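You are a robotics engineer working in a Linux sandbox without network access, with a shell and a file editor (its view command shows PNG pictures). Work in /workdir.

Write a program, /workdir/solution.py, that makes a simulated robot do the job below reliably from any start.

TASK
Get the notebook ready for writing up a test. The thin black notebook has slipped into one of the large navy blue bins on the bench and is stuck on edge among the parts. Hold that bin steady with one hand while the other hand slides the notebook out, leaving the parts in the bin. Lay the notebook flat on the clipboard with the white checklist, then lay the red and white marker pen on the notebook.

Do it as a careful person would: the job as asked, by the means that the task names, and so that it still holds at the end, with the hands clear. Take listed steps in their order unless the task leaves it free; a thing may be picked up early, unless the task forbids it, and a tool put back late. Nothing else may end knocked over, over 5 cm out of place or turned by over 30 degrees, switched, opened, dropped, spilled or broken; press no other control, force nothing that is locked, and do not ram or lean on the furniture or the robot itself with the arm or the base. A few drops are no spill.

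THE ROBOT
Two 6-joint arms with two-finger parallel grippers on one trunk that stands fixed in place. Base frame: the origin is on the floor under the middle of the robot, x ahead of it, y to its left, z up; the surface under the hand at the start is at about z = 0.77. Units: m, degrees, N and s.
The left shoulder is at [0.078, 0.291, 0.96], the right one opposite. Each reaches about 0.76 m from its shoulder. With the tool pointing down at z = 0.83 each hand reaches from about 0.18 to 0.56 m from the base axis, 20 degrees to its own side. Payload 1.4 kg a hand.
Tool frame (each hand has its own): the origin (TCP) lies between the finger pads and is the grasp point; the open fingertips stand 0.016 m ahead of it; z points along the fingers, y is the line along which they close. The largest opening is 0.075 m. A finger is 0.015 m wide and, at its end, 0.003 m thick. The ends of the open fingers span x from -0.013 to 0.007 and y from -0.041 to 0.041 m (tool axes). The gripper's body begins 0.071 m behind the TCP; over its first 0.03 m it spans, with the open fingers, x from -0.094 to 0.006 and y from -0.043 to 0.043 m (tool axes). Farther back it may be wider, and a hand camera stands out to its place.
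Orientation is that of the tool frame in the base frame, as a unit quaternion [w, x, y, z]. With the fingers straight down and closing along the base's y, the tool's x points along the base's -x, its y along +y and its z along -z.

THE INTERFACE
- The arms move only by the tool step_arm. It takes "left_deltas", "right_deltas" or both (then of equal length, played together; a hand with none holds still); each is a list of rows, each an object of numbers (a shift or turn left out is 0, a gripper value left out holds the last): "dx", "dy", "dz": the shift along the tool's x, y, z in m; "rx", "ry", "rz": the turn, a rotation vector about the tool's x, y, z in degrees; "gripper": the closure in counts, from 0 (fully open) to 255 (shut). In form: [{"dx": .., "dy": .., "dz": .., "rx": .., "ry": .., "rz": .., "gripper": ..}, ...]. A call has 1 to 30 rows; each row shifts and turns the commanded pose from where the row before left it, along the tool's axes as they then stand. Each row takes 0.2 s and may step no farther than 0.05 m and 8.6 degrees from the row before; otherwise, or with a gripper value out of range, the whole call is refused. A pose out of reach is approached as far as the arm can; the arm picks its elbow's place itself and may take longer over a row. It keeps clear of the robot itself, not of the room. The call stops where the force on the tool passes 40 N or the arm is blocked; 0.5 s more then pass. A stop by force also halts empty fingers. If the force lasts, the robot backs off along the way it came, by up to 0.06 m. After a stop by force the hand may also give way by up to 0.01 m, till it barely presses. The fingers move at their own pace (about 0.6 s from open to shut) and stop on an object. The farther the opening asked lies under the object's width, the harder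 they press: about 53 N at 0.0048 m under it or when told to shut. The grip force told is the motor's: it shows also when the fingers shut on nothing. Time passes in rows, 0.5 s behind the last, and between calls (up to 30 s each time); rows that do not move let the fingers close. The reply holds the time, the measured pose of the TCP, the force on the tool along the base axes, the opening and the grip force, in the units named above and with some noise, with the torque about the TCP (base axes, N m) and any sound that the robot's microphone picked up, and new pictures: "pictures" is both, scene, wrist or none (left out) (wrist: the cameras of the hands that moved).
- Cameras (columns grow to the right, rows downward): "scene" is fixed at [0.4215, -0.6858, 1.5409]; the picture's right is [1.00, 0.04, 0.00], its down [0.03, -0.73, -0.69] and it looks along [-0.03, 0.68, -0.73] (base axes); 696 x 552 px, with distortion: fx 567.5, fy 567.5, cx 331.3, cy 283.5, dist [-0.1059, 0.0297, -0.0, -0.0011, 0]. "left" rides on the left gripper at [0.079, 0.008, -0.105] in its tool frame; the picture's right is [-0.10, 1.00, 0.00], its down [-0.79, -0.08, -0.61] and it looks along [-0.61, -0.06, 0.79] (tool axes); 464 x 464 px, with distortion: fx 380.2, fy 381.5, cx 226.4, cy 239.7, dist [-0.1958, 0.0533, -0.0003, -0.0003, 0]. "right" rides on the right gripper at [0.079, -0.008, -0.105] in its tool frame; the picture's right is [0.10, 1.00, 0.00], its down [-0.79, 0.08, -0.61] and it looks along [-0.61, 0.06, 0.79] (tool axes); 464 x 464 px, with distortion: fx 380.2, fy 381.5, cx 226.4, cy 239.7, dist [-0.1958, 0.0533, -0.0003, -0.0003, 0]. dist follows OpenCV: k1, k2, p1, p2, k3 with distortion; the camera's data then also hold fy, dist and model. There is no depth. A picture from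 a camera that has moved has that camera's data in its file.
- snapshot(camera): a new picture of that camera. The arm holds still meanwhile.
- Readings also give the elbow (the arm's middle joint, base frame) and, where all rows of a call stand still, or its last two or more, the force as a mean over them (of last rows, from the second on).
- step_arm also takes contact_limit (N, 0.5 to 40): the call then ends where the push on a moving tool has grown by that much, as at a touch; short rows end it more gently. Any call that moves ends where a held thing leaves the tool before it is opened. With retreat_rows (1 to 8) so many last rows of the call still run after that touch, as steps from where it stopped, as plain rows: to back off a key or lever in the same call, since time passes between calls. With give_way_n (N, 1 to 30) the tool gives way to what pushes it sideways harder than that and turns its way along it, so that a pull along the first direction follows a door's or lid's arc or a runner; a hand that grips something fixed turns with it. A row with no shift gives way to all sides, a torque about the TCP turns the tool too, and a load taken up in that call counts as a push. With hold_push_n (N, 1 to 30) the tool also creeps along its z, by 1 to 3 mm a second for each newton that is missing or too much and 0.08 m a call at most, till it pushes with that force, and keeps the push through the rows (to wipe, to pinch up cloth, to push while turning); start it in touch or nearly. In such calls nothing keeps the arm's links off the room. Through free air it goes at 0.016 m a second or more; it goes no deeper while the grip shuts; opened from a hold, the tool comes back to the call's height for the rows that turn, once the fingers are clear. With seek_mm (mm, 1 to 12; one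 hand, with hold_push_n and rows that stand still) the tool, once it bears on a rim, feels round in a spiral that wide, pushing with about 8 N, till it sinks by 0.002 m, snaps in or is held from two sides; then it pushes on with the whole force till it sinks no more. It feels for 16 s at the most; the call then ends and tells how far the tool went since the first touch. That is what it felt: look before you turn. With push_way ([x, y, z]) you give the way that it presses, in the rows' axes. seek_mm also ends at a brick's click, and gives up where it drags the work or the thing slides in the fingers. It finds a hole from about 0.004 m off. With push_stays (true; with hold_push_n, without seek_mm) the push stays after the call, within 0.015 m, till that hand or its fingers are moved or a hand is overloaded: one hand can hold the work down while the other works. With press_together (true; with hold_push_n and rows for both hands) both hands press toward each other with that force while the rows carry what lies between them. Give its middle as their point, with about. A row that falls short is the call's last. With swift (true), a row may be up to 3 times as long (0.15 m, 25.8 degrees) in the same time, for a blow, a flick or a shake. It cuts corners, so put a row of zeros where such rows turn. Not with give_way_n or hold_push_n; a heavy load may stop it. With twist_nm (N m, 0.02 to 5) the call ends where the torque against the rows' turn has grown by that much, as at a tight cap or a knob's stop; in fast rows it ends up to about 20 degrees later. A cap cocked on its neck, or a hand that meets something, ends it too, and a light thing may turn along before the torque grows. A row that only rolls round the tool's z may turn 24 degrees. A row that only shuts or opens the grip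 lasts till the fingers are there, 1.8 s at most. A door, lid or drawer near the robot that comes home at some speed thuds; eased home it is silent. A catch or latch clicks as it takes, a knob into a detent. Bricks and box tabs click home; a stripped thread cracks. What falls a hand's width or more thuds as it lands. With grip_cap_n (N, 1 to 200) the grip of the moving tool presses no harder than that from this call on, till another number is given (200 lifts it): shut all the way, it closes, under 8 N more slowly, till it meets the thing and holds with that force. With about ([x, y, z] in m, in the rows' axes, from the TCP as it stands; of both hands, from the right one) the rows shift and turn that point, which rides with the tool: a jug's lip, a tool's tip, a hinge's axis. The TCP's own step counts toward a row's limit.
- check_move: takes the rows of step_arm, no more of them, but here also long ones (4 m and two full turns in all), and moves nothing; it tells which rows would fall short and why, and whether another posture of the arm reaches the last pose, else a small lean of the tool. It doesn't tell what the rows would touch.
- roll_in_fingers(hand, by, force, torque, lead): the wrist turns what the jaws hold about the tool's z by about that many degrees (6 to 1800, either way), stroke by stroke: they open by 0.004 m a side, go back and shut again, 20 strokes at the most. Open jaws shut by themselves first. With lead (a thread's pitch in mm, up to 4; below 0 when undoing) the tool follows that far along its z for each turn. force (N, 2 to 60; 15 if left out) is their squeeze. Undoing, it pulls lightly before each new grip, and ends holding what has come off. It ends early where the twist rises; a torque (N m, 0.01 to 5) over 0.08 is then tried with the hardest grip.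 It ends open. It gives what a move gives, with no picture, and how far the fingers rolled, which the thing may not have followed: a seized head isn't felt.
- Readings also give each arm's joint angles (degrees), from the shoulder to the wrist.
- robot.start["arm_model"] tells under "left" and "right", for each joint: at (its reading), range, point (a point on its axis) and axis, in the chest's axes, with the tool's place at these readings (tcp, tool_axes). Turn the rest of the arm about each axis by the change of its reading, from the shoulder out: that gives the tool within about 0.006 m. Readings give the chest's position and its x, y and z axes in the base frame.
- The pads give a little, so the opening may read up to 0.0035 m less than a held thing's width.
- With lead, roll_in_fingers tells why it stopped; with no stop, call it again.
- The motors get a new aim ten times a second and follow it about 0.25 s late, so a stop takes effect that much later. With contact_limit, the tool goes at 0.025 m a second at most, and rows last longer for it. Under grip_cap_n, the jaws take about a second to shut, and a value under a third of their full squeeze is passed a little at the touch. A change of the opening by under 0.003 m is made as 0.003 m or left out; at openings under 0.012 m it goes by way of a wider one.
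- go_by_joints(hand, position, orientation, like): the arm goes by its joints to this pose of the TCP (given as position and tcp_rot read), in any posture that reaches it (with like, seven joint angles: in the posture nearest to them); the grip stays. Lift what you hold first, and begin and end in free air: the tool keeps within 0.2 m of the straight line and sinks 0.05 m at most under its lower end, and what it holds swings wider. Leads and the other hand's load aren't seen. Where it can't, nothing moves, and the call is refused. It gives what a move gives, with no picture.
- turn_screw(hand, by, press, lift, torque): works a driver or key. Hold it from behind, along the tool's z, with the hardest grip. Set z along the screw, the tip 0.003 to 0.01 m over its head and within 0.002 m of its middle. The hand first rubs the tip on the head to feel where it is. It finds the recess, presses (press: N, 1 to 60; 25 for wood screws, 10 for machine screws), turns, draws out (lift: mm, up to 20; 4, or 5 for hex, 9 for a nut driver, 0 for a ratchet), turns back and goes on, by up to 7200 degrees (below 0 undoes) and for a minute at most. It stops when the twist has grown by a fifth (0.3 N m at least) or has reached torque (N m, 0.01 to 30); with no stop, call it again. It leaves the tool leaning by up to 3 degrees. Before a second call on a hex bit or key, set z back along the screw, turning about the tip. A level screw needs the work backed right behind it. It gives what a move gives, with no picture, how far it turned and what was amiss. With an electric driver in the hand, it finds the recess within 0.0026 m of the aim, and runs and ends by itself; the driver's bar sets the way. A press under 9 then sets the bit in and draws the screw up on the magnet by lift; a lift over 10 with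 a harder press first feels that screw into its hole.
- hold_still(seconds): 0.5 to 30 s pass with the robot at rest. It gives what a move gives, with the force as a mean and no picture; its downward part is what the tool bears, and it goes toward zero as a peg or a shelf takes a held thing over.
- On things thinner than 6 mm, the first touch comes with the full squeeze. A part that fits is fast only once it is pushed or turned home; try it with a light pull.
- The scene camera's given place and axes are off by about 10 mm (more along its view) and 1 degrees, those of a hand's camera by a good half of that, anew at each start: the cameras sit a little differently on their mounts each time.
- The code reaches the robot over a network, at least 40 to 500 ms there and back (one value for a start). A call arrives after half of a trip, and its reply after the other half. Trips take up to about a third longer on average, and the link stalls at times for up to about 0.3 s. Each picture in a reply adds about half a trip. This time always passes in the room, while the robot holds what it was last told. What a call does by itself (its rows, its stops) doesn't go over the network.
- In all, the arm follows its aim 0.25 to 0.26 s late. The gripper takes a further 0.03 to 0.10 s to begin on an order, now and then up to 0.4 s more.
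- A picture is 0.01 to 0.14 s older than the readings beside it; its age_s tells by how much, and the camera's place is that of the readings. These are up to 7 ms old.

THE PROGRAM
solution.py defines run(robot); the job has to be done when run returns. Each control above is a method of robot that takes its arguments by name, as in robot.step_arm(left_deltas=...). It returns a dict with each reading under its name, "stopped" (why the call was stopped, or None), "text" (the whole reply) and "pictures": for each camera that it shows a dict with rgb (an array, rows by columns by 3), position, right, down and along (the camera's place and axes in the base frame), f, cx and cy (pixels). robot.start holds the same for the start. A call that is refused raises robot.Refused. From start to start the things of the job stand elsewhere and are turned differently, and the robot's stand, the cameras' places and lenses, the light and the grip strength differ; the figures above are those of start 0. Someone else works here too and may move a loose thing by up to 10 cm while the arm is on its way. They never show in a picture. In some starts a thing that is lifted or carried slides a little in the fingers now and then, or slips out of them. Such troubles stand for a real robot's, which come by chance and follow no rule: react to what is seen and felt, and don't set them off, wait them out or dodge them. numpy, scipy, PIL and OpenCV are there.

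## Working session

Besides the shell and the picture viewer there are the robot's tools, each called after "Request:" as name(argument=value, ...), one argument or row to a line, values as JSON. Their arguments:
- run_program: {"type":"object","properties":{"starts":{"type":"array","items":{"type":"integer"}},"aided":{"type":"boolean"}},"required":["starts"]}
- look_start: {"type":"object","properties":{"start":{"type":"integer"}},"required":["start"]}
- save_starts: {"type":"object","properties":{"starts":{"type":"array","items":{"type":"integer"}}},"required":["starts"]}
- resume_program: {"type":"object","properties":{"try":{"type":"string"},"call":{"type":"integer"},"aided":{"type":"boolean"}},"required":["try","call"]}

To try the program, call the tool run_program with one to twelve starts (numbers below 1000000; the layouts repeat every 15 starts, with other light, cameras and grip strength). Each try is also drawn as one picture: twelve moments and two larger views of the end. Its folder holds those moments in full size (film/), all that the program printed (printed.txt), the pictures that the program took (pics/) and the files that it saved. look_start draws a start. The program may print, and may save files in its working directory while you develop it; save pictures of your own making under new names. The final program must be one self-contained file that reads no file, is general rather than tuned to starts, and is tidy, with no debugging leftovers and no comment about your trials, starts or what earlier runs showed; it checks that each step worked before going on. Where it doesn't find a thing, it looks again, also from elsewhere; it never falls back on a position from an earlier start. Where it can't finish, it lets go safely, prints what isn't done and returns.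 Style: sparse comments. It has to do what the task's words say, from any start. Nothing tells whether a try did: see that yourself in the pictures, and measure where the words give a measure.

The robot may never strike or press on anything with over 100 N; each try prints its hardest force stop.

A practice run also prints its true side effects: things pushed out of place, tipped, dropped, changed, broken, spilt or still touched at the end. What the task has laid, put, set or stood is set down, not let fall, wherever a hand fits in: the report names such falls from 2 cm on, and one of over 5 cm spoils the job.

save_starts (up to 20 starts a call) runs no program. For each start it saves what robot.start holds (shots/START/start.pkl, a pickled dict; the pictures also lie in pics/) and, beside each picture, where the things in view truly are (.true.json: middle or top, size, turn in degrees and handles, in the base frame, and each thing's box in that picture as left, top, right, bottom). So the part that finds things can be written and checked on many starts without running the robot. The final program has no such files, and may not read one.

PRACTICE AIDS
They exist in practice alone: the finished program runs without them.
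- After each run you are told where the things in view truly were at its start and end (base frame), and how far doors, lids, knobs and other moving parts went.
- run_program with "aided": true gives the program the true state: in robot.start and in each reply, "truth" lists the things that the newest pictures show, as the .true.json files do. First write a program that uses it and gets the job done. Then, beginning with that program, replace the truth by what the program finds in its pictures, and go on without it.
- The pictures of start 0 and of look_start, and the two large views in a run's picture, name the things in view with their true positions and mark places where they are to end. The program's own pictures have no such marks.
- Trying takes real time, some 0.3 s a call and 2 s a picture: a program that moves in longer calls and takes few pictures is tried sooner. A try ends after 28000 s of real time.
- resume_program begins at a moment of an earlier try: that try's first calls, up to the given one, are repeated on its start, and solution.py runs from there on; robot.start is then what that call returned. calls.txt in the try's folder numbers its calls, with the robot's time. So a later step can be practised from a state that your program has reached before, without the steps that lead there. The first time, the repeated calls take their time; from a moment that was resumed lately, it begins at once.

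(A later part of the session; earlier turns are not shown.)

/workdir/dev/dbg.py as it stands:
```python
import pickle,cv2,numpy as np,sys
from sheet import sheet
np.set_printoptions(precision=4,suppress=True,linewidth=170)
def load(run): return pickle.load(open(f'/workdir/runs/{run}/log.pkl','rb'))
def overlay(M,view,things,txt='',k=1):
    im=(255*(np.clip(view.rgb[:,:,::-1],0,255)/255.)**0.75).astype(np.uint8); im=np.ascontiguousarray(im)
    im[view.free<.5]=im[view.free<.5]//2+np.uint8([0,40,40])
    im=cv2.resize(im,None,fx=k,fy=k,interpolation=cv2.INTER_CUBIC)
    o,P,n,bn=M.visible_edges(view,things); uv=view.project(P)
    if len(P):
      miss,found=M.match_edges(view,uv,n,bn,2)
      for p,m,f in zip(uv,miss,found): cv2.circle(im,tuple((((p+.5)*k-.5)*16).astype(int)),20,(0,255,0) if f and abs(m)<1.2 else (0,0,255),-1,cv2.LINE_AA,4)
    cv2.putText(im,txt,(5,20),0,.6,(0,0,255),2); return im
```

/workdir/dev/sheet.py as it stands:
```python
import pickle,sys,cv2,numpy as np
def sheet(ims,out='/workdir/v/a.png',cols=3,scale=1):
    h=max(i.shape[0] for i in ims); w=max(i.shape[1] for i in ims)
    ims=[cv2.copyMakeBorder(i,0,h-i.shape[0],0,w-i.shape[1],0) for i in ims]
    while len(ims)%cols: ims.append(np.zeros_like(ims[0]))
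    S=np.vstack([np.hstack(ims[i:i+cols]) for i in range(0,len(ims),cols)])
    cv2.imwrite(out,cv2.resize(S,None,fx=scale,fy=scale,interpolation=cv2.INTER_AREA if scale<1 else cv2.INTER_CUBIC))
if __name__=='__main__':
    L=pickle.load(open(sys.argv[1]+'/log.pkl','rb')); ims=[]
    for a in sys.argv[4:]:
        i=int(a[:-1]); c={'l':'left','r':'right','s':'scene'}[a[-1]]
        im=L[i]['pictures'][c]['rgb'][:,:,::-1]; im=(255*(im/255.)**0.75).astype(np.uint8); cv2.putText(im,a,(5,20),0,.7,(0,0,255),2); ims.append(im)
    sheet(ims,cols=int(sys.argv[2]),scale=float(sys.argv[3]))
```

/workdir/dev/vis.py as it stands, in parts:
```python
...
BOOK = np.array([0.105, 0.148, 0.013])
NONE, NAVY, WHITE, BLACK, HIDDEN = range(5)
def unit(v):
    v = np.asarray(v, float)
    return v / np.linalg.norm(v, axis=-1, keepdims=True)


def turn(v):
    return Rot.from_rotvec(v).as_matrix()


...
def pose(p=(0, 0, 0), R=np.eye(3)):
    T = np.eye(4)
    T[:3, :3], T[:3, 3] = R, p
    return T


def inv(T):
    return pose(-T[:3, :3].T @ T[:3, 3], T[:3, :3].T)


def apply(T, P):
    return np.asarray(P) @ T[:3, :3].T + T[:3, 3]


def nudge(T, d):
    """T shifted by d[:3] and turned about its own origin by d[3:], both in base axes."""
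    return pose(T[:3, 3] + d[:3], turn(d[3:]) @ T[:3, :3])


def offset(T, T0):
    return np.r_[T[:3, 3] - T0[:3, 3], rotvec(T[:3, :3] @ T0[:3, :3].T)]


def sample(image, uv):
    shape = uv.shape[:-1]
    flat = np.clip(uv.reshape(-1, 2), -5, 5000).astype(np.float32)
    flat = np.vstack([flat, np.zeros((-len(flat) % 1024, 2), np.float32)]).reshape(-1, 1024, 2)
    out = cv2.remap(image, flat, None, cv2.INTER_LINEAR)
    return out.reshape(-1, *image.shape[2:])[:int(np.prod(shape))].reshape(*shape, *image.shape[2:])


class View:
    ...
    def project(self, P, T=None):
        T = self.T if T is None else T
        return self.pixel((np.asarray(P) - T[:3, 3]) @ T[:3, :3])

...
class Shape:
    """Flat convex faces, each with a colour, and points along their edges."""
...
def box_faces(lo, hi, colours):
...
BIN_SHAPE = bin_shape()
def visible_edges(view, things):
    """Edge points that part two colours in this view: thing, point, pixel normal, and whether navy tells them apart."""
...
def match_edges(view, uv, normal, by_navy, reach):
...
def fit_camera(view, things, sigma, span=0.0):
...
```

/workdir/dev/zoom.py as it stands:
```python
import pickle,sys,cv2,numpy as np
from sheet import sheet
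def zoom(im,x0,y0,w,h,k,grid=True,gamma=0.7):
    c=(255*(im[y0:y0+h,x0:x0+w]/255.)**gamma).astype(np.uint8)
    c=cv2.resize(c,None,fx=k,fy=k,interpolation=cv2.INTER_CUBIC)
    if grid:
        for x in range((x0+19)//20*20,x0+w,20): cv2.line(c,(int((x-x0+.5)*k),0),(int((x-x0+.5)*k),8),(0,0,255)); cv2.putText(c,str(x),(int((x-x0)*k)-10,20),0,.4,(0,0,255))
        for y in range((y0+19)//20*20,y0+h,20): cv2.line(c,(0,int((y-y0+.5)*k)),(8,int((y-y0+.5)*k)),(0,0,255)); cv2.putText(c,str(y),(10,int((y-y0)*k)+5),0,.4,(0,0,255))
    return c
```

Request:
run_program(
  starts=[6,9,12],
)

```text
start 6: the program ran to its end; ended at 50 s after 30 calls; force stops 0; side effects: log book doesn't lie flat; picture: runs/005_start6/film.png
truly, at the start (base frame, m): large navy bin middle [0.714, 0.065, 0.82], turned -116.0 degrees; notebook middle [0.687, 0.088, 0.836], turned -98.0 degrees; clipboard middle [0.355, -0.168, 0.779], turned -26.0 degrees; marker pen middle [0.485, 0.184, 0.779], turned 90.0 degrees; small motor middle [0.502, -0.233, 0.811], turned -116.0 degrees; nylon bush middle [0.56, -0.111, 0.811], turned -116.0 degrees; small solenoid middle [0.595, -0.038, 0.811], turned -116.0 degrees; small solenoid middle [0.552, -0.255, 0.811], turned -116.0 degrees; small solenoid middle [0.433, -0.377, 0.811], turned -116.0 degrees; small motor middle [0.6, -0.155, 0.811], turned -116.0 degrees; large navy bin middle [0.552, -0.273, 0.82], turned -116.0 degrees; large navy bin middle [0.606, -0.161, 0.82], turned -116.0 degrees; nylon bush middle [0.489, -0.387, 0.811], turned -116.0 degrees; small motor middle [0.654, 0.084, 0.811], turned -116.0 degrees; nylon bush middle [0.645, -0.062, 0.811], turned -116.0 degrees
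truly, at the end (base frame, m): large navy bin middle [0.714, 0.065, 0.82], turned -116.0 degrees; notebook middle [0.687, 0.088, 0.836], turned -98.0 degrees; clipboard middle [0.355, -0.168, 0.779], turned -26.0 degrees; marker pen middle [0.485, 0.184, 0.779], turned 90.0 degrees; small motor middle [0.502, -0.233, 0.811], turned -116.0 degrees; small solenoid middle [0.433, -0.377, 0.811], turned -116.0 degrees; small solenoid middle [0.552, -0.255, 0.811], turned -116.0 degrees; nylon bush middle [0.56, -0.111, 0.811], turned -116.0 degrees; large navy bin middle [0.552, -0.273, 0.82], turned -116.0 degrees; nylon bush middle [0.489, -0.387, 0.811], turned -116.0 degrees; large navy bin middle [0.498, -0.386, 0.82], turned -116.0 degrees; small motor middle [0.6, -0.155, 0.811], turned -116.0 degrees; nylon bush middle [0.598, -0.287, 0.811], turned -116.0 degrees; large navy bin middle [0.606, -0.161, 0.82], turned -116.0 degrees; top workshop drawer middle [0.445, -0.2, 0.577], slid to 0.0 (shut 0.0, open 0.4); small motor middle [0.537, -0.415, 0.811], turned -116.0 degrees
truly, parts that move: top workshop drawer slides from 0 (shut) to 400 (open) mm: 0 at the start, 0 to 0 on the way, 0 at the end
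1 right [ 1. -1.  0.] None 
2 left [-2. -1.  2.] None 
3 left [-1. -1.  6.] None 
4 left [-2.  0.  5.] None 
5 left [-1.  1.  4.] None 
6 left [-1.  1.  4.] None 
7 left [-1.  1.  4.] None 
8 left [-0.  0. -7.] None 
9 left [-2.  4.  2.] None 
10 left [0. 2. 6.] None 
11 left [ 2. -1. -5.] None 
12 left [1. 2. 3.] None 
13 left [-1.  1. -6.] None 
14 left [-0.  0.  3.] None 
15 left [-0.  1. -6.] None 
16 left [-0.  2.  4.] None 
17 left [ 2. -1. -2.] None 
18 right [-0. -2.  2.] None 
19 right [-3. -2.  2.] None 
20 right [-3. -3.  1.] None 
21 right [ 1. -0. -7.] None 
22 right [-3. -2.  0.] None 
23 right [ 3.  1. -3.] None 
24 right [-1. -1.  2.] None 
25 right [-3. -3.  1.] None 
26 right [ 2.  3. -3.] None 
27 right [ 0.  2. -7.] None 
28 right [ 1.  2. -1.] None 
29 right [ 1.  0. -1.] None 
30 right [ 2. -1.  0.] None

start 9: the program ran to its end; ended at 58 s after 30 calls; force stops 0; side effects: log book doesn't lie flat; picture: runs/005_start9/film.png
truly, at the start (base frame, m): large navy bin middle [0.714, 0.065, 0.82], turned -116.0 degrees; notebook middle [0.687, 0.088, 0.836], turned -98.0 degrees; clipboard middle [0.355, -0.168, 0.779], turned -26.0 degrees; marker pen middle [0.512, 0.152, 0.779], turned -74.0 degrees; small motor middle [0.502, -0.233, 0.811], turned -116.0 degrees; nylon bush middle [0.56, -0.111, 0.811], turned -116.0 degrees; small solenoid middle [0.595, -0.038, 0.811], turned -116.0 degrees; small solenoid middle [0.552, -0.255, 0.811], turned -116.0 degrees; small motor middle [0.6, -0.155, 0.811], turned -116.0 degrees; small solenoid middle [0.433, -0.377, 0.811], turned -116.0 degrees; large navy bin middle [0.552, -0.273, 0.82], turned -116.0 degrees; large navy bin middle [0.606, -0.161, 0.82],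 turned -116.0 degrees; nylon bush middle [0.645, -0.062, 0.811], turned -116.0 degrees; nylon bush middle [0.489, -0.387, 0.811], turned -116.0 degrees; nylon bush middle [0.598, -0.287, 0.811], turned -116.0 degrees; small solenoid middle [0.645, -0.189, 0.811], turned -116.0 degrees
truly, at the end (base frame, m): large navy bin middle [0.714, 0.065, 0.82], turned -116.0 degrees; notebook middle [0.687, 0.088, 0.836], turned -98.0 degrees; clipboard middle [0.355, -0.168, 0.779], turned -26.0 degrees; marker pen middle [0.512, 0.152, 0.779], turned -74.0 degrees; small motor middle [0.502, -0.233, 0.811], turned -116.0 degrees; small solenoid middle [0.433, -0.377, 0.811], turned -116.0 degrees; small solenoid middle [0.552, -0.255, 0.811], turned -116.0 degrees; nylon bush middle [0.56, -0.111, 0.811], turned -116.0 degrees; large navy bin middle [0.552, -0.273, 0.82], turned -116.0 degrees; nylon bush middle [0.489, -0.387, 0.811], turned -116.0 degrees; small motor middle [0.6, -0.155, 0.811], turned -116.0 degrees; large navy bin middle [0.498, -0.386, 0.82], turned -116.0 degrees; large navy bin middle [0.606, -0.161, 0.82], turned -116.0 degrees; nylon bush middle [0.598, -0.287, 0.811], turned -116.0 degrees; top workshop drawer middle [0.445, -0.2, 0.577], slid to 0.0 (shut 0.0, open 0.4); small solenoid middle [0.595, -0.038, 0.811], turned -116.0 degrees
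truly, parts that move: top workshop drawer slides from 0 (shut) to 400 (open) mm: 0 at the start, 0 to 0 on the way, 0 at the end
1 right [ 1. -1.  1.] None 
2 left [-3.  0.  3.] None 
3 left [-0. -1.  8.] None 
4 left [-2.  1.  4.] None 
5 left [-2.  1.  4.] None 
6 left [-1.  0.  3.] None 
7 left [-1.  0.  3.] None 
8 left [-2. -1. -7.] None 
9 left [-2.  3.  3.] None 
10 left [-2.  1.  6.] None 
11 left [ 3. -4. -6.] None 
12 left [0. 2. 2.] None 
13 left [-1.  1. -6.] None 
14 left [ 0. -1.  2.] None 
15 left [ 0.  1. -6.] None 
16 left [1. 1. 3.] None 
17 left [ 2. -1. -2.] None 
18 right [7. 1. 1.] None 
19 right [-4. -2.  3.] None 
20 right [3. 1. 8.] None 
21 right [ 3.  1. -4.] None 
22 right [-1.  1.  4.] None 
23 right [ 1.  0. -4.] None 
24 right [-1. -1.  4.] None 
25 right [-3. -0.  4.] None 
26 right [ 1.  3. -5.] None 
27 right [ 9.  6. -6.] None 
28 right [-1.  1. -3.] None 
29 right [ 1.  0. -2.] None 
30 right [2. 0. 1.] None

start 12: the program ran to its end; ended at 54 s after 30 calls; force stops 0; side effects: log book doesn't lie flat; picture: runs/005_start12/film.png
truly, at the start (base frame, m): large navy bin middle [0.714, 0.065, 0.82], turned -116.0 degrees; notebook middle [0.687, 0.088, 0.836], turned -98.0 degrees; clipboard middle [0.355, -0.168, 0.779], turned -26.0 degrees; marker pen middle [0.516, 0.08, 0.779], turned 6.0 degrees; small motor middle [0.502, -0.233, 0.811], turned -116.0 degrees; nylon bush middle [0.56, -0.111, 0.811], turned -116.0 degrees; small solenoid middle [0.433, -0.377, 0.811], turned -116.0 degrees; small solenoid middle [0.552, -0.255, 0.811], turned -116.0 degrees; small solenoid middle [0.595, -0.038, 0.811], turned -116.0 degrees; small motor middle [0.654, 0.084, 0.811], turned -116.0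 degrees; small motor middle [0.6, -0.155, 0.811], turned -116.0 degrees; large navy bin middle [0.552, -0.273, 0.82], turned -116.0 degrees; nylon bush middle [0.489, -0.387, 0.811], turned -116.0 degrees; large navy bin middle [0.606, -0.161, 0.82], turned -116.0 degrees; large navy bin middle [0.498, -0.386, 0.82], turned -116.0 degrees
truly, at the end (base frame, m): large navy bin middle [0.714, 0.065, 0.82], turned -116.0 degrees; notebook middle [0.687, 0.088, 0.836], turned -98.0 degrees; clipboard middle [0.355, -0.168, 0.779], turned -26.0 degrees; marker pen middle [0.516, 0.08, 0.779], turned 6.0 degrees; small motor middle [0.502, -0.233, 0.811], turned -116.0 degrees; small solenoid middle [0.433, -0.377, 0.811], turned -116.0 degrees; small solenoid middle [0.552, -0.255, 0.811], turned -116.0 degrees; nylon bush middle [0.56, -0.111, 0.811], turned -116.0 degrees; large navy bin middle [0.552, -0.273, 0.82], turned -116.0 degrees; nylon bush middle [0.489, -0.387, 0.811], turned -116.0 degrees; large navy bin middle [0.498, -0.386, 0.82], turned -116.0 degrees; small motor middle [0.6, -0.155, 0.811], turned -116.0 degrees; nylon bush middle [0.598, -0.287, 0.811], turned -116.0 degrees; large navy bin middle [0.606, -0.161, 0.82], turned -116.0 degrees; top workshop drawer middle [0.445, -0.2, 0.577], slid to 0.0 (shut 0.0, open 0.4); wooden strip middle [0.23, -0.48, 0.775], turned -116.0 degrees
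truly, parts that move: top workshop drawer slides from 0 (shut) to 400 (open) mm: 0 at the start, 0 to 0 on the way, 0 at the end
1 right [-2.  1.  0.] None 
2 left [-2.  1.  3.] None 
3 left [-1. -0.  7.] None 
4 left [-2.  1.  3.] None 
5 left [-2.  2.  3.] None 
6 left [-2.  1.  2.] None 
7 left [-2.  1.  2.] None 
8 left [-2. -1. -7.] None 
9 left [-4.  4.  0.] None 
10 left [-1.  4.  5.] None 
11 left [ 2. -5. -7.] None 
12 left [1. 1. 4.] None 
13 left [-0.  2. -5.] None 
14 left [-0. -2.  2.] None 
15 left [ 1.  1. -5.] None 
16 left [1. 2. 4.] None 
17 left [ 2.  1. -2.] None 
18 right [ 0. -4.  2.] None 
19 right [-2. -1.  0.] None 
20 right [-1. -3. -8.] None 
21 right [ 1. -1. -6.] None 
22 right [-4. -2.  2.] None 
23 right [ 3.  1. -2.] None 
24 right [-0. -2.  4.] None 
25 right [-4. -1.  4.] None 
26 right [ 3.  1. -4.] None 
27 right [ 0.  2. -5.] None 
28 right [-1.  3.  1.] None 
29 right [ 0.  0. -1.] None 
30 right [ 1. -0.  1.] None
```

```bash
cd /workdir; python3 dev/sheet.py runs/004_start1 4 0.8 4l 5l 6l 7l 9l 10l 20r 22r 25r 28r 29r 30r; cp v/a.png v/b.png; python3 dev/sheet.py runs/004_start1 2 1 22s 30s
```

```text
(no output)
```

View /workdir/v/b.png

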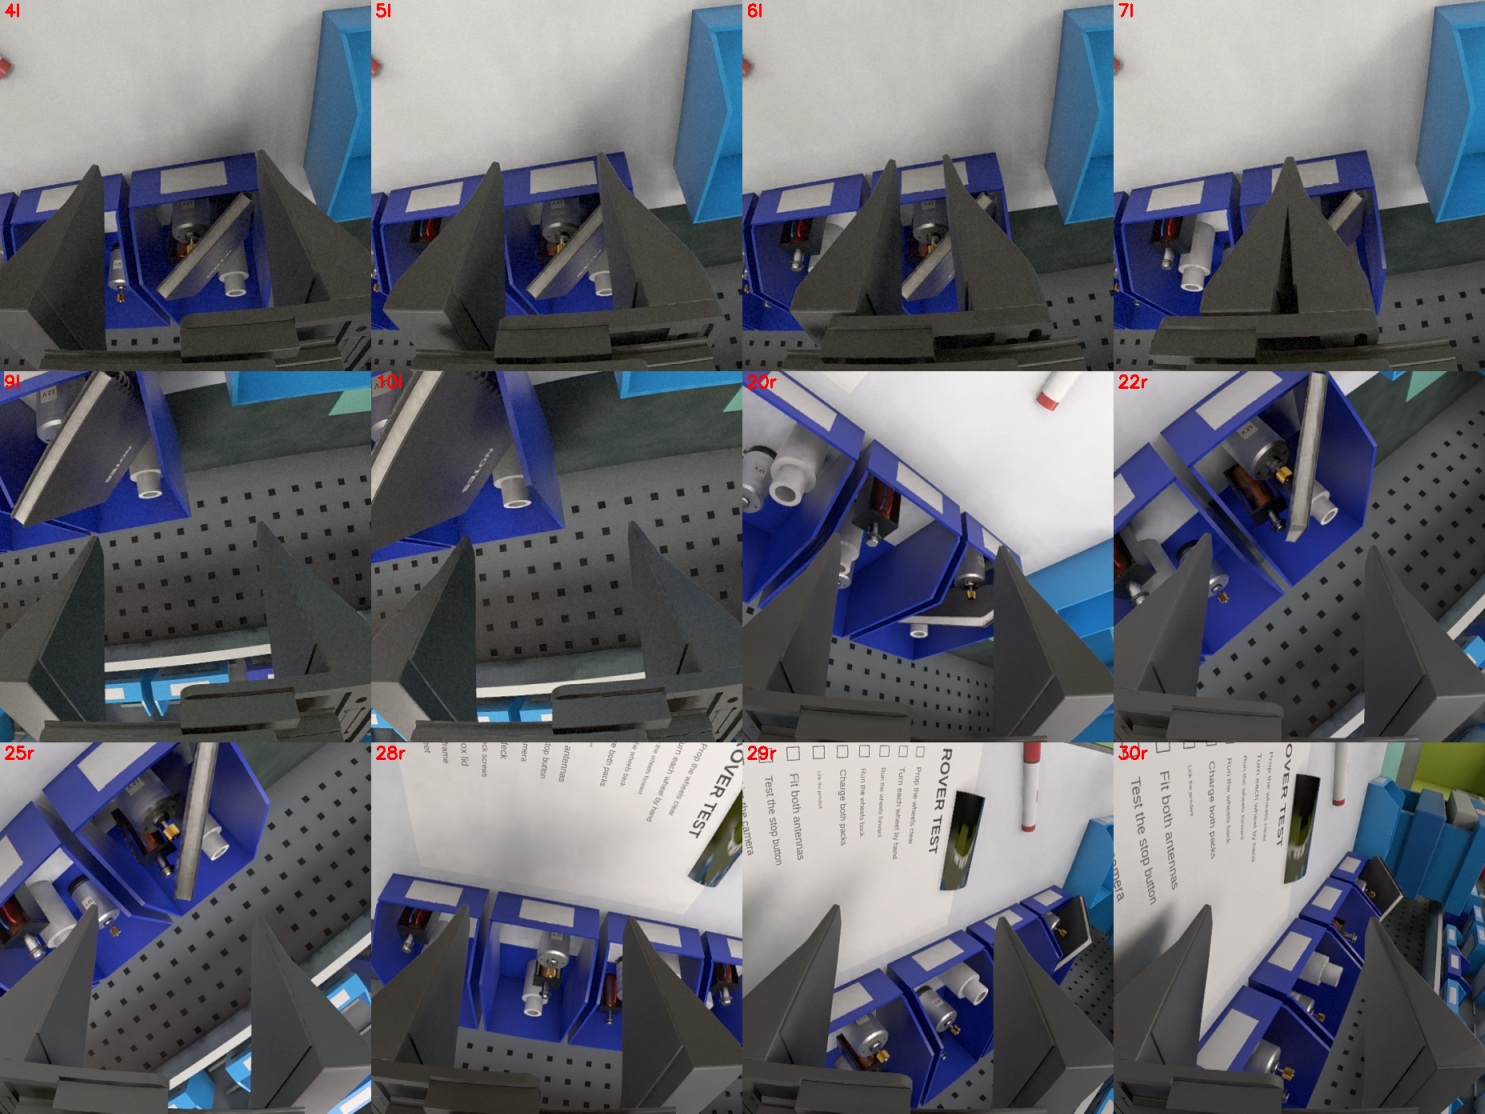

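View /workdir/v/a.png

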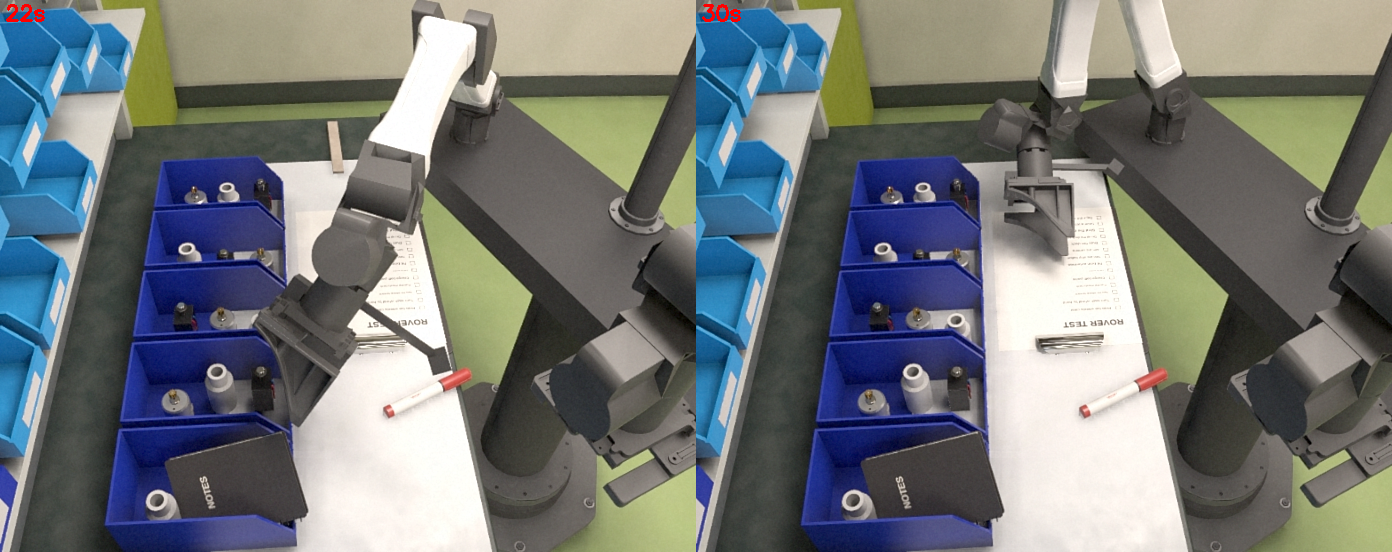

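```bash
cd /workdir/dev; cat > t4.py <<'E'
from dbg import *
from zoom import zoom
from vis import *
ims=[]
for run in ('004_start1','005_start6'):
  L=load(run)
  for h in ('left','right'):
    F=np.array([r['pictures'][h]['rgb'] for r in L if h in r.get('pictures',{}) and r[h+'_grip_width']>0.074])
    m=np.percentile(F,92,axis=0).astype(np.uint8)[:,:,::-1].copy()
    pic=L[0]['pictures'][h]; v=View(pic); q=L[0][h+'_tcp_rot']; T=pose(L[0][h+'_position'],Rot.from_quat([*q[1:],q[0]]).as_matrix())
    M=inv(T)@v.T; print(run,h,M[:3,3],M[:3,2],M[:3,0],v.f,v.c,v.dist)
    v.T=M
    if run!='004_start1': continue
    z=zoom(m,0,160,464,304,1.6)
    for P in [(0.007,s*.0375,.016) for s in(1,-1)]+[(-.013,s*.0375,.016) for s in(1,-1)]+[(0.006,s*.0375,-.071) for s in(1,-1)]+[(0,0,0)]+[(0,s*.0375,0) for s in (1,-1)]:
        u=(v.project(np.array(P))-[0,160]+.5)*1.6; cv2.circle(z,tuple(u.astype(int)),2,(0,255,0),-1)
    ims.append(z); ims.append(np.hstack([zoom(m,85,180,60,80,6),zoom(m,305,180,60,80,6)]))
sheet(ims,cols=2)
E
python3 t4.py
```

```text
004_start1 left [ 0.0785  0.0095 -0.1044] [-0.6077 -0.0618  0.7917] [-0.0973  0.9952  0.003 ] [380.2 381.5] [226.4 239.7] [-0.1958  0.0533 -0.0003 -0.0003  0.    ]
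004_start1 right [ 0.079  -0.0085 -0.1046] [-0.6083  0.0585  0.7915] [0.0975 0.9952 0.0014] [380.2 381.5] [226.4 239.7] [-0.1958  0.0533 -0.0003 -0.0003  0.    ]
005_start6 left [ 0.0787  0.0064 -0.1043] [-0.609  -0.0595  0.7909] [-0.0975  0.9952 -0.0002] [380.2 381.5] [226.4 239.7] [-0.1958  0.0533 -0.0003 -0.0003  0.    ]
005_start6 right [ 0.0797 -0.0073 -0.1049] [-0.6081  0.0592  0.7916] [ 0.0962  0.9954 -0.0006] [380.2 381.5] [226.4 239.7] [-0.1958  0.0533 -0.0003 -0.0003  0.    ]
```

View /workdir/v/a.png

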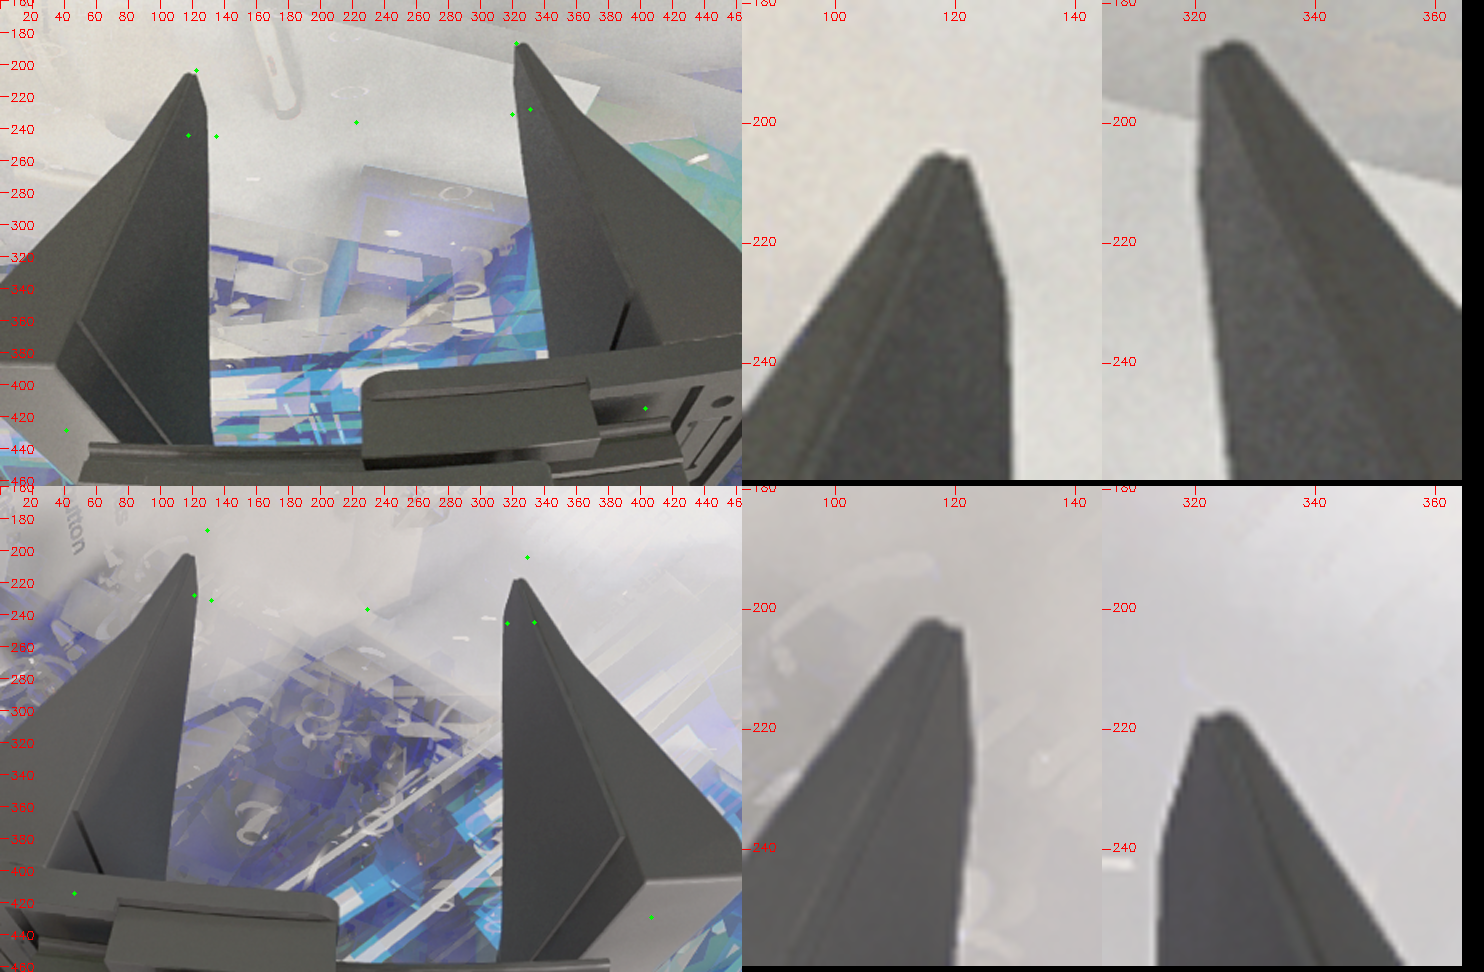

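```bash
cd /workdir/dev; cat > t5.py <<'E'
from dbg import *
from vis import *
from scipy.optimize import least_squares
from zoom import zoom
V=[]
for run in ('003_start4','004_start1','005_start6','005_start9','005_start12'):
  L=load(run)
  for h in ('left','right'):
    F=np.array([r['pictures'][h]['rgb'] for r in L if h in r.get('pictures',{}) and r[h+'_grip_width']>0.074])
    pic=dict(L[0]['pictures'][h]); pic['rgb']=F.max(0); v=View(pic); q=L[0][h+'_tcp_rot']; T=pose(L[0][h+'_position'],Rot.from_quat([*q[1:],q[0]]).as_matrix())
    v.T=inv(T)@v.T; v.T0=v.T; v.light=v.rgb.mean(2)/100; V.append(v)
def outline(p):
    return np.array([[p[0],0,-.05],[p[1],0,p[2]],[p[3],0,.016],[p[4],p[5],.016],[.006,p[6],p[7]],[.006,p[8],-.045]])
def pts(p):
    o=outline(p); P=[];D=[]
    for a,b,n in zip(o,o[1:],(14,6,3,10,10)):
        for t in (np.arange(n)+.5)/n:
            for s in (1,-1): P.append((a+(b-a)*t+[0,.0375,0])*[1,s,1]); D.append(unit(b-a)*[1,s,1]*s)
    return np.array(P),np.array(D)
p=np.array([-.06,-.011,.002,.002,.005,.003,.008,-.012,.018]); d=np.zeros((len(V),6)); p0=p.copy()
for reach in (22,15,10,6,4,3,2,2):
    P,D=pts(p); ob=[]
    for v,di in zip(V,d):
        v.T=nudge(v.T0,di); uv=v.project(P); al=unit(v.project(P+1e-3*D)-uv); n=al[:,::-1]*[1,-1]
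        m,f=match_edges(v,uv,n,np.zeros(len(P),bool),reach); f&=sample(v.free,uv)>.99; ob.append((uv+m[:,None]*n,n,f))
    def res(x):
        P,_=pts(x[:9]); dd=x[9:].reshape(-1,6)
        return np.concatenate([((v.project(P,nudge(v.T0,di))-o[0])*o[1]).sum(1)*o[2] for v,di,o in zip(V,dd,ob)]+[(dd/np.r_[[.003]*3,[.006]*3]).ravel()*.7,(x[:9]-p0)/.02])
    r=least_squares(res,np.r_[p,d.ravel()],loss='soft_l1',f_scale=1,x_scale=.003,max_nfev=15); p=r.x[:9]; d=r.x[9:].reshape(-1,6)
    print(reach,p,r.fun.std(),np.mean([o[2].mean() for o in ob]))
print(outline(p))
for v,di in zip(V,d):
    T=nudge(v.T0,di); print((di[:3]*1000).round(1),np.degrees(di[3:]).round(2),'tcp shift',(apply(T@inv(v.T0),np.zeros(3))*1000).round(1))
E
python3 t5.py
```

```text
22 [-0.0511 -0.0149  0.005  -0.0005  0.0048  0.0026  0.0074 -0.0147  0.02  ] 1.9729502188316324 0.9046511627906977
15 [-0.0531 -0.0163  0.0054 -0.003   0.0033  0.0022  0.0059 -0.0168  0.0178] 0.8367261080134554 0.9569767441860467
10 [-0.0532 -0.016   0.0059 -0.0032  0.0033  0.0022  0.006  -0.0169  0.0177] 0.5246343721170285 0.9627906976744187
6 [-0.0532 -0.0158  0.0062 -0.0034  0.0034  0.0021  0.006  -0.0167  0.0178] 0.4633292958655928 0.9616279069767444
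4 [-0.0532 -0.0158  0.0062 -0.0036  0.0035  0.0021  0.006  -0.0167  0.0178] 0.46024723689637 0.9604651162790698
3 [-0.0533 -0.0157  0.0063 -0.0037  0.0036  0.002   0.006  -0.0165  0.0179] 0.440002602907993 0.9604651162790698
2 [-0.0533 -0.0158  0.0062 -0.0038  0.0036  0.002   0.006  -0.0165  0.0179] 0.4372653619637412 0.9604651162790698
2 [-0.0533 -0.016   0.006  -0.004   0.0037  0.002   0.006  -0.0165  0.0179] 0.43467824993941645 0.9593023255813955
[[-0.0533  0.     -0.05  ]
 [-0.016   0.      0.006 ]
 [-0.004   0.      0.016 ]
 [ 0.0037  0.002   0.016 ]
 [ 0.006   0.006  -0.0165]
 [ 0.006   0.0179 -0.045 ]]
[-9.1 -1.   8.8] [ 0.05  0.01 -0.15] tcp shift [-9.1 -0.9  8.8]
[-1.9  0.6 -1.5] [ 0.32  0.07 -0.43] tcp shift [-1.7  0.6 -1.3]
[-3.   0.8 -1.6] [-0.19 -0.21  0.6 ] tcp shift [-3.3  0.3 -1.9]
[1.2 1.7 1.1] [-0.45 -0.12  0.03] tcp shift [1.  2.4 0.9]
[ 0.6 -0.9 -4.6] [-0.18  0.23  0.13] tcp shift [ 1.1 -0.8 -4.2]
[-12.5   0.1   4. ] [ 0.06 -0.14 -0.08] tcp shift [-12.8   0.1   3.8]
[-2.  -2.3 -5.9] [-0.14  0.02  0.44] tcp shift [-1.9 -2.6 -5.9]
[ 4.6  1.9 -3.4] [ 0.4   0.42 -0.14] tcp shift [ 5.4  1.4 -2.8]
[-2.6 -2.1  3. ] [-0.27  0.05 -0.1 ] tcp shift [-2.6 -1.4  3.1]
[-6.8 -2.6 -1. ] [-0.08 -0.15 -0.1 ] tcp shift [-7.  -2.3 -1.2]
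```

```bash
cd /workdir/dev; cat >> vis.py <<'E'


def book_shape():
    x, y, z = BOOK / 2
    cover = 0.0013
    return Shape(box_faces((-x, -y, z - cover), (x, y, z), [BLACK] * 6) + box_faces((-x, -y, -z), (x, y, cover - z), [BLACK] * 6)
                 + box_faces((0.001 - x, 0.001 - y, cover - z), (x - 0.001, y - 0.001, z - cover), [WHITE] * 6)[:4], 0.004)


BOOK_SHAPE = book_shape()
FINGER = np.array([[-0.0533, 0, -0.05], [-0.016, 0, 0.006], [-0.004, 0, 0.016], [0.0037, 0.002, 0.016], [0.006, 0.006, -0.0165], [0.006, 0.018, -0.045]])


def fit_mount(view, mount, brightest):
    """The camera's place on the hand, from the outline of the open fingers."""
    P, D = [], []
    for a, b, n in zip(FINGER, FINGER[1:], (14, 6, 3, 10, 10)):
        for side in (1, -1):
            P += [(a + (b - a) * (i + 0.5) / n + [0, 0.0375, 0]) * [1, side, 1] for i in range(n)]
            D += [unit(b - a) * [side, 1, side]] * n
    P, D = np.array(P), np.array(D)
    import copy
    v = copy.copy(view)
    v.light, v.T = brightest / 100, mount
    v.free = np.ones_like(brightest)
    sigma = np.r_[[0.005] * 3, [0.007] * 3]
    for reach in (45, 30, 20, 12, 6, 4, 2):
        uv = v.project(P)
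        normal = unit(v.project(P + 1e-3 * D) - uv)[:, ::-1] * [1, -1]
        miss, found = match_edges(v, uv, normal, np.zeros(len(P), bool), reach)
        slope = np.stack([((v.project(P + 1e-5 * e) - uv) * normal).sum(1) / 1e-5 for e in np.eye(3)], 1)
        J = -np.hstack([slope, np.cross(P - v.T[:3, 3], slope)])
        d = np.zeros(6)
        for _ in range(5):
            w = found / (1 + ((miss - J @ d) / (0.3 * reach)) ** 2) / 1.5 ** 2
            d = np.linalg.solve(J.T @ (J * w[:, None]) + np.diag(sigma ** -2.0), J.T @ (w * miss) - offset(v.T, mount) / sigma ** 2)
        v.T = nudge(v.T, d)
    return v.T, np.mean(found & (np.abs(miss) < 1.2))


def mask_hand(view, mount, width):
    solid = np.zeros(view.free.shape, np.uint8)
    finger = np.vstack([FINGER, [[0.006, 0.024, -0.071], [-0.08, 0, -0.071]]]) + [0, width / 2, 0]
    body = np.array([(x, y, z) for x in (0.007, -0.09) for y in np.linspace(-0.07, 0.07, 7) for z in (-0.058, -0.08)])
    for part in (finger, finger * [1, -1, 1], body):
        cv2.fillConvexPoly(solid, cv2.convexHull(view.project(part, mount).astype(np.int32)), 1)
    view.free[cv2.dilate(solid, np.ones((7, 7))) > 0] = 0
E
cat > t6.py <<'E'
from dbg import *
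import vis as M, time
from vis import *
R=turn([0,0,np.radians(-26)])
bins=[(BIN_SHAPE,pose(np.array([.714,.065,.77])-0.125*i*R[:,1],R)) for i in range(5)]
n=unit([.52,.48,.707]); x=unit([-.11,-.783,.612]); x=unit(x-n*(x@n)); Tb=pose([.687,.088,.836],np.c_[x,np.cross(n,x),n])
def tool(r,h):
    q=r[h+'_tcp_rot']; return pose(r[h+'_position'],Rot.from_quat([*q[1:],q[0]]).as_matrix())
out=[];ims=[]
for run in ('003_start4','004_start1','005_start6','005_start9','005_start12'):
  L=load(run)
  for h in ('left','right'):
    F=np.array([r['pictures'][h]['rgb'].mean(2) for r in L if h in r.get('pictures',{}) and r[h+'_grip_width']>0.074]).max(0).astype(np.float32)
    v=View(L[0]['pictures'][h]); m0=inv(tool(L[0],h))@v.T; m,q=fit_mount(v,m0,cv2.GaussianBlur(F,(0,0),.7)); print(run,h,(offset(m,m0)[:3]*1000).round(1),round(q,2))
    for i,r in enumerate(L):
        if h not in r.get('pictures',{}): continue
        v=View(r['pictures'][h]); Tr=v.T@inv(m0); v.T=Tr@m; mask_hand(v,m,r[h+'_grip_width'])
        th=bins+[(BOOK_SHAPE,Tb)]
        if len(visible_edges(v,th)[0])<40: continue
        H,q,n=fit_camera(v,th,np.r_[[.015]*3,[.06]*3],0.04)
        H,q,n=fit_camera(v,th,np.r_[[.015]*3,[.06]*3])
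        d=offset(v.T@inv(m),Tr)
        out.append(dict(run=run,h=h,i=i,q=q,n=n,H=H,cam=v.T,m=m,Tr=Tr,j=r[h+'_joint angles'],model=L[0],cmd=r.get('cmd')))
        if run=='005_start6': print('  ',i,(d[:3]*1000).round(1),np.degrees(d[3:]).round(1),round(q,2),n)
        if run=='005_start6' and i in(2,3,4,9,12,20,22,25): ims.append(overlay(M,v,th,f'{i}'))
pickle.dump(out,open('cal.pkl','wb'))
sheet(ims,cols=4,scale=.8)
E
python3 t6.py
```

```text
003_start4 left [-9.1 -0.8  8.8] 0.92
003_start4 right [-1.7  1.1 -1.4] 0.93
004_start1 left [-2.9 -0.1 -1.8] 0.94
004_start1 right [1.1 1.9 1. ] 0.92
005_start6 left [ 0.8 -1.  -4.3] 0.93
   0 [ -7.7   3.5 -10. ] [ 1.7  2.2 -0.4] 0.64 33
   2 [-1.9  6.3 -0.3] [ 2.4  4.4 -1.9] 0.67 437
   3 [-3.   4.8 -2.1] [ 3.   4.  -1.8] 0.55 307
   4 [-6.7  6.7  5. ] [4.2 5.6 0.6] 0.73 186
   5 [-8.5 17.5 -6.1] [ 0.9  2.2 -1.3] 0.84 118
   6 [2.3 8.2 1.3] [ 3.2  7.4 -1.4] 0.77 81
   7 [-8.5  7.9  2.3] [3.7 4.6 0.3] 0.66 107
   8 [-3.6  8.9 -9.9] [ 1.7  4.7 -1.6] 0.66 164
   9 [-3.7 13.  -9.7] [ 2.2  4.9 -1.5] 0.62 187
   10 [  0.    6.7 -14.4] [ 2.1  4.7 -1.7] 0.74 133
   11 [-4.3  7.6 -5.3] [ 1.9  5.  -1.3] 0.68 195
   12 [-7.2  6.6 -6.7] [1.7 2.  0.2] 0.89 37
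   14 [-5.6  4.  -5.4] [ 1.4  2.8 -0.7] 0.72 46
   15 [ -3.3  14.6 -10.9] [ 2.8  2.8 -1.4] 0.9 119
   16 [  2.1  21.6 -17.7] [ 4.3  1.5 -1.4] 0.76 90
005_start6 right [-12.5   0.2   4. ] 0.93
   0 [-5.   4.9  0.7] [ 3.7 -0.6 -2.4] 0.92 111
   1 [-5.   6.4 -0.8] [ 2.3 -2.1 -2.7] 0.92 95
   18 [-6.9  7.9 -1.7] [ 2.4 -2.  -3. ] 1.0 101
   19 [-5.3 11.   7.9] [ 2.6  0.1 -3.1] 0.8 339
   20 [ 1.   9.6 25.4] [ 4.2 -2.5 -2.7] 0.7 351
   21 [-4.5  5.2 12.7] [ 3.9  0.6 -1.4] 0.61 440
   22 [-7.   7.8 10.9] [ 3.5 -0.1 -2. ] 0.53 337
   23 [-4.3  4.8 13.3] [ 4.1  0.6 -1.3] 0.65 436
   24 [-5.1 11.2  8.4] [ 4.  -0.4 -1.2] 0.53 350
   25 [-5.3 10.   7.7] [ 3.8 -0.5 -1.1] 0.6 216
   26 [-5.5  9.5  9.7] [ 4.4 -0.2 -0.8] 0.5 351
   27 [-8.3  8.  -2.4] [ 2.6 -2.  -2.6] 0.99 97
   28 [-6.1 10.5  0.1] [ 3.  -1.8 -2.2] 0.91 116
   29 [-7.2 -1.   7. ] [ 2.8 -1.1 -0.8] 0.64 267
   30 [-16.9  -4.1  10.9] [ 1.9 -0.5 -0.3] 0.66 335
005_start9 left [-1.9 -2.8 -5.8] 0.94
005_start9 right [ 5.   1.8 -3. ] 0.92
005_start12 left [-2.6 -1.7  3.1] 0.94
005_start12 right [-6.8 -2.3 -1. ] 0.93
```

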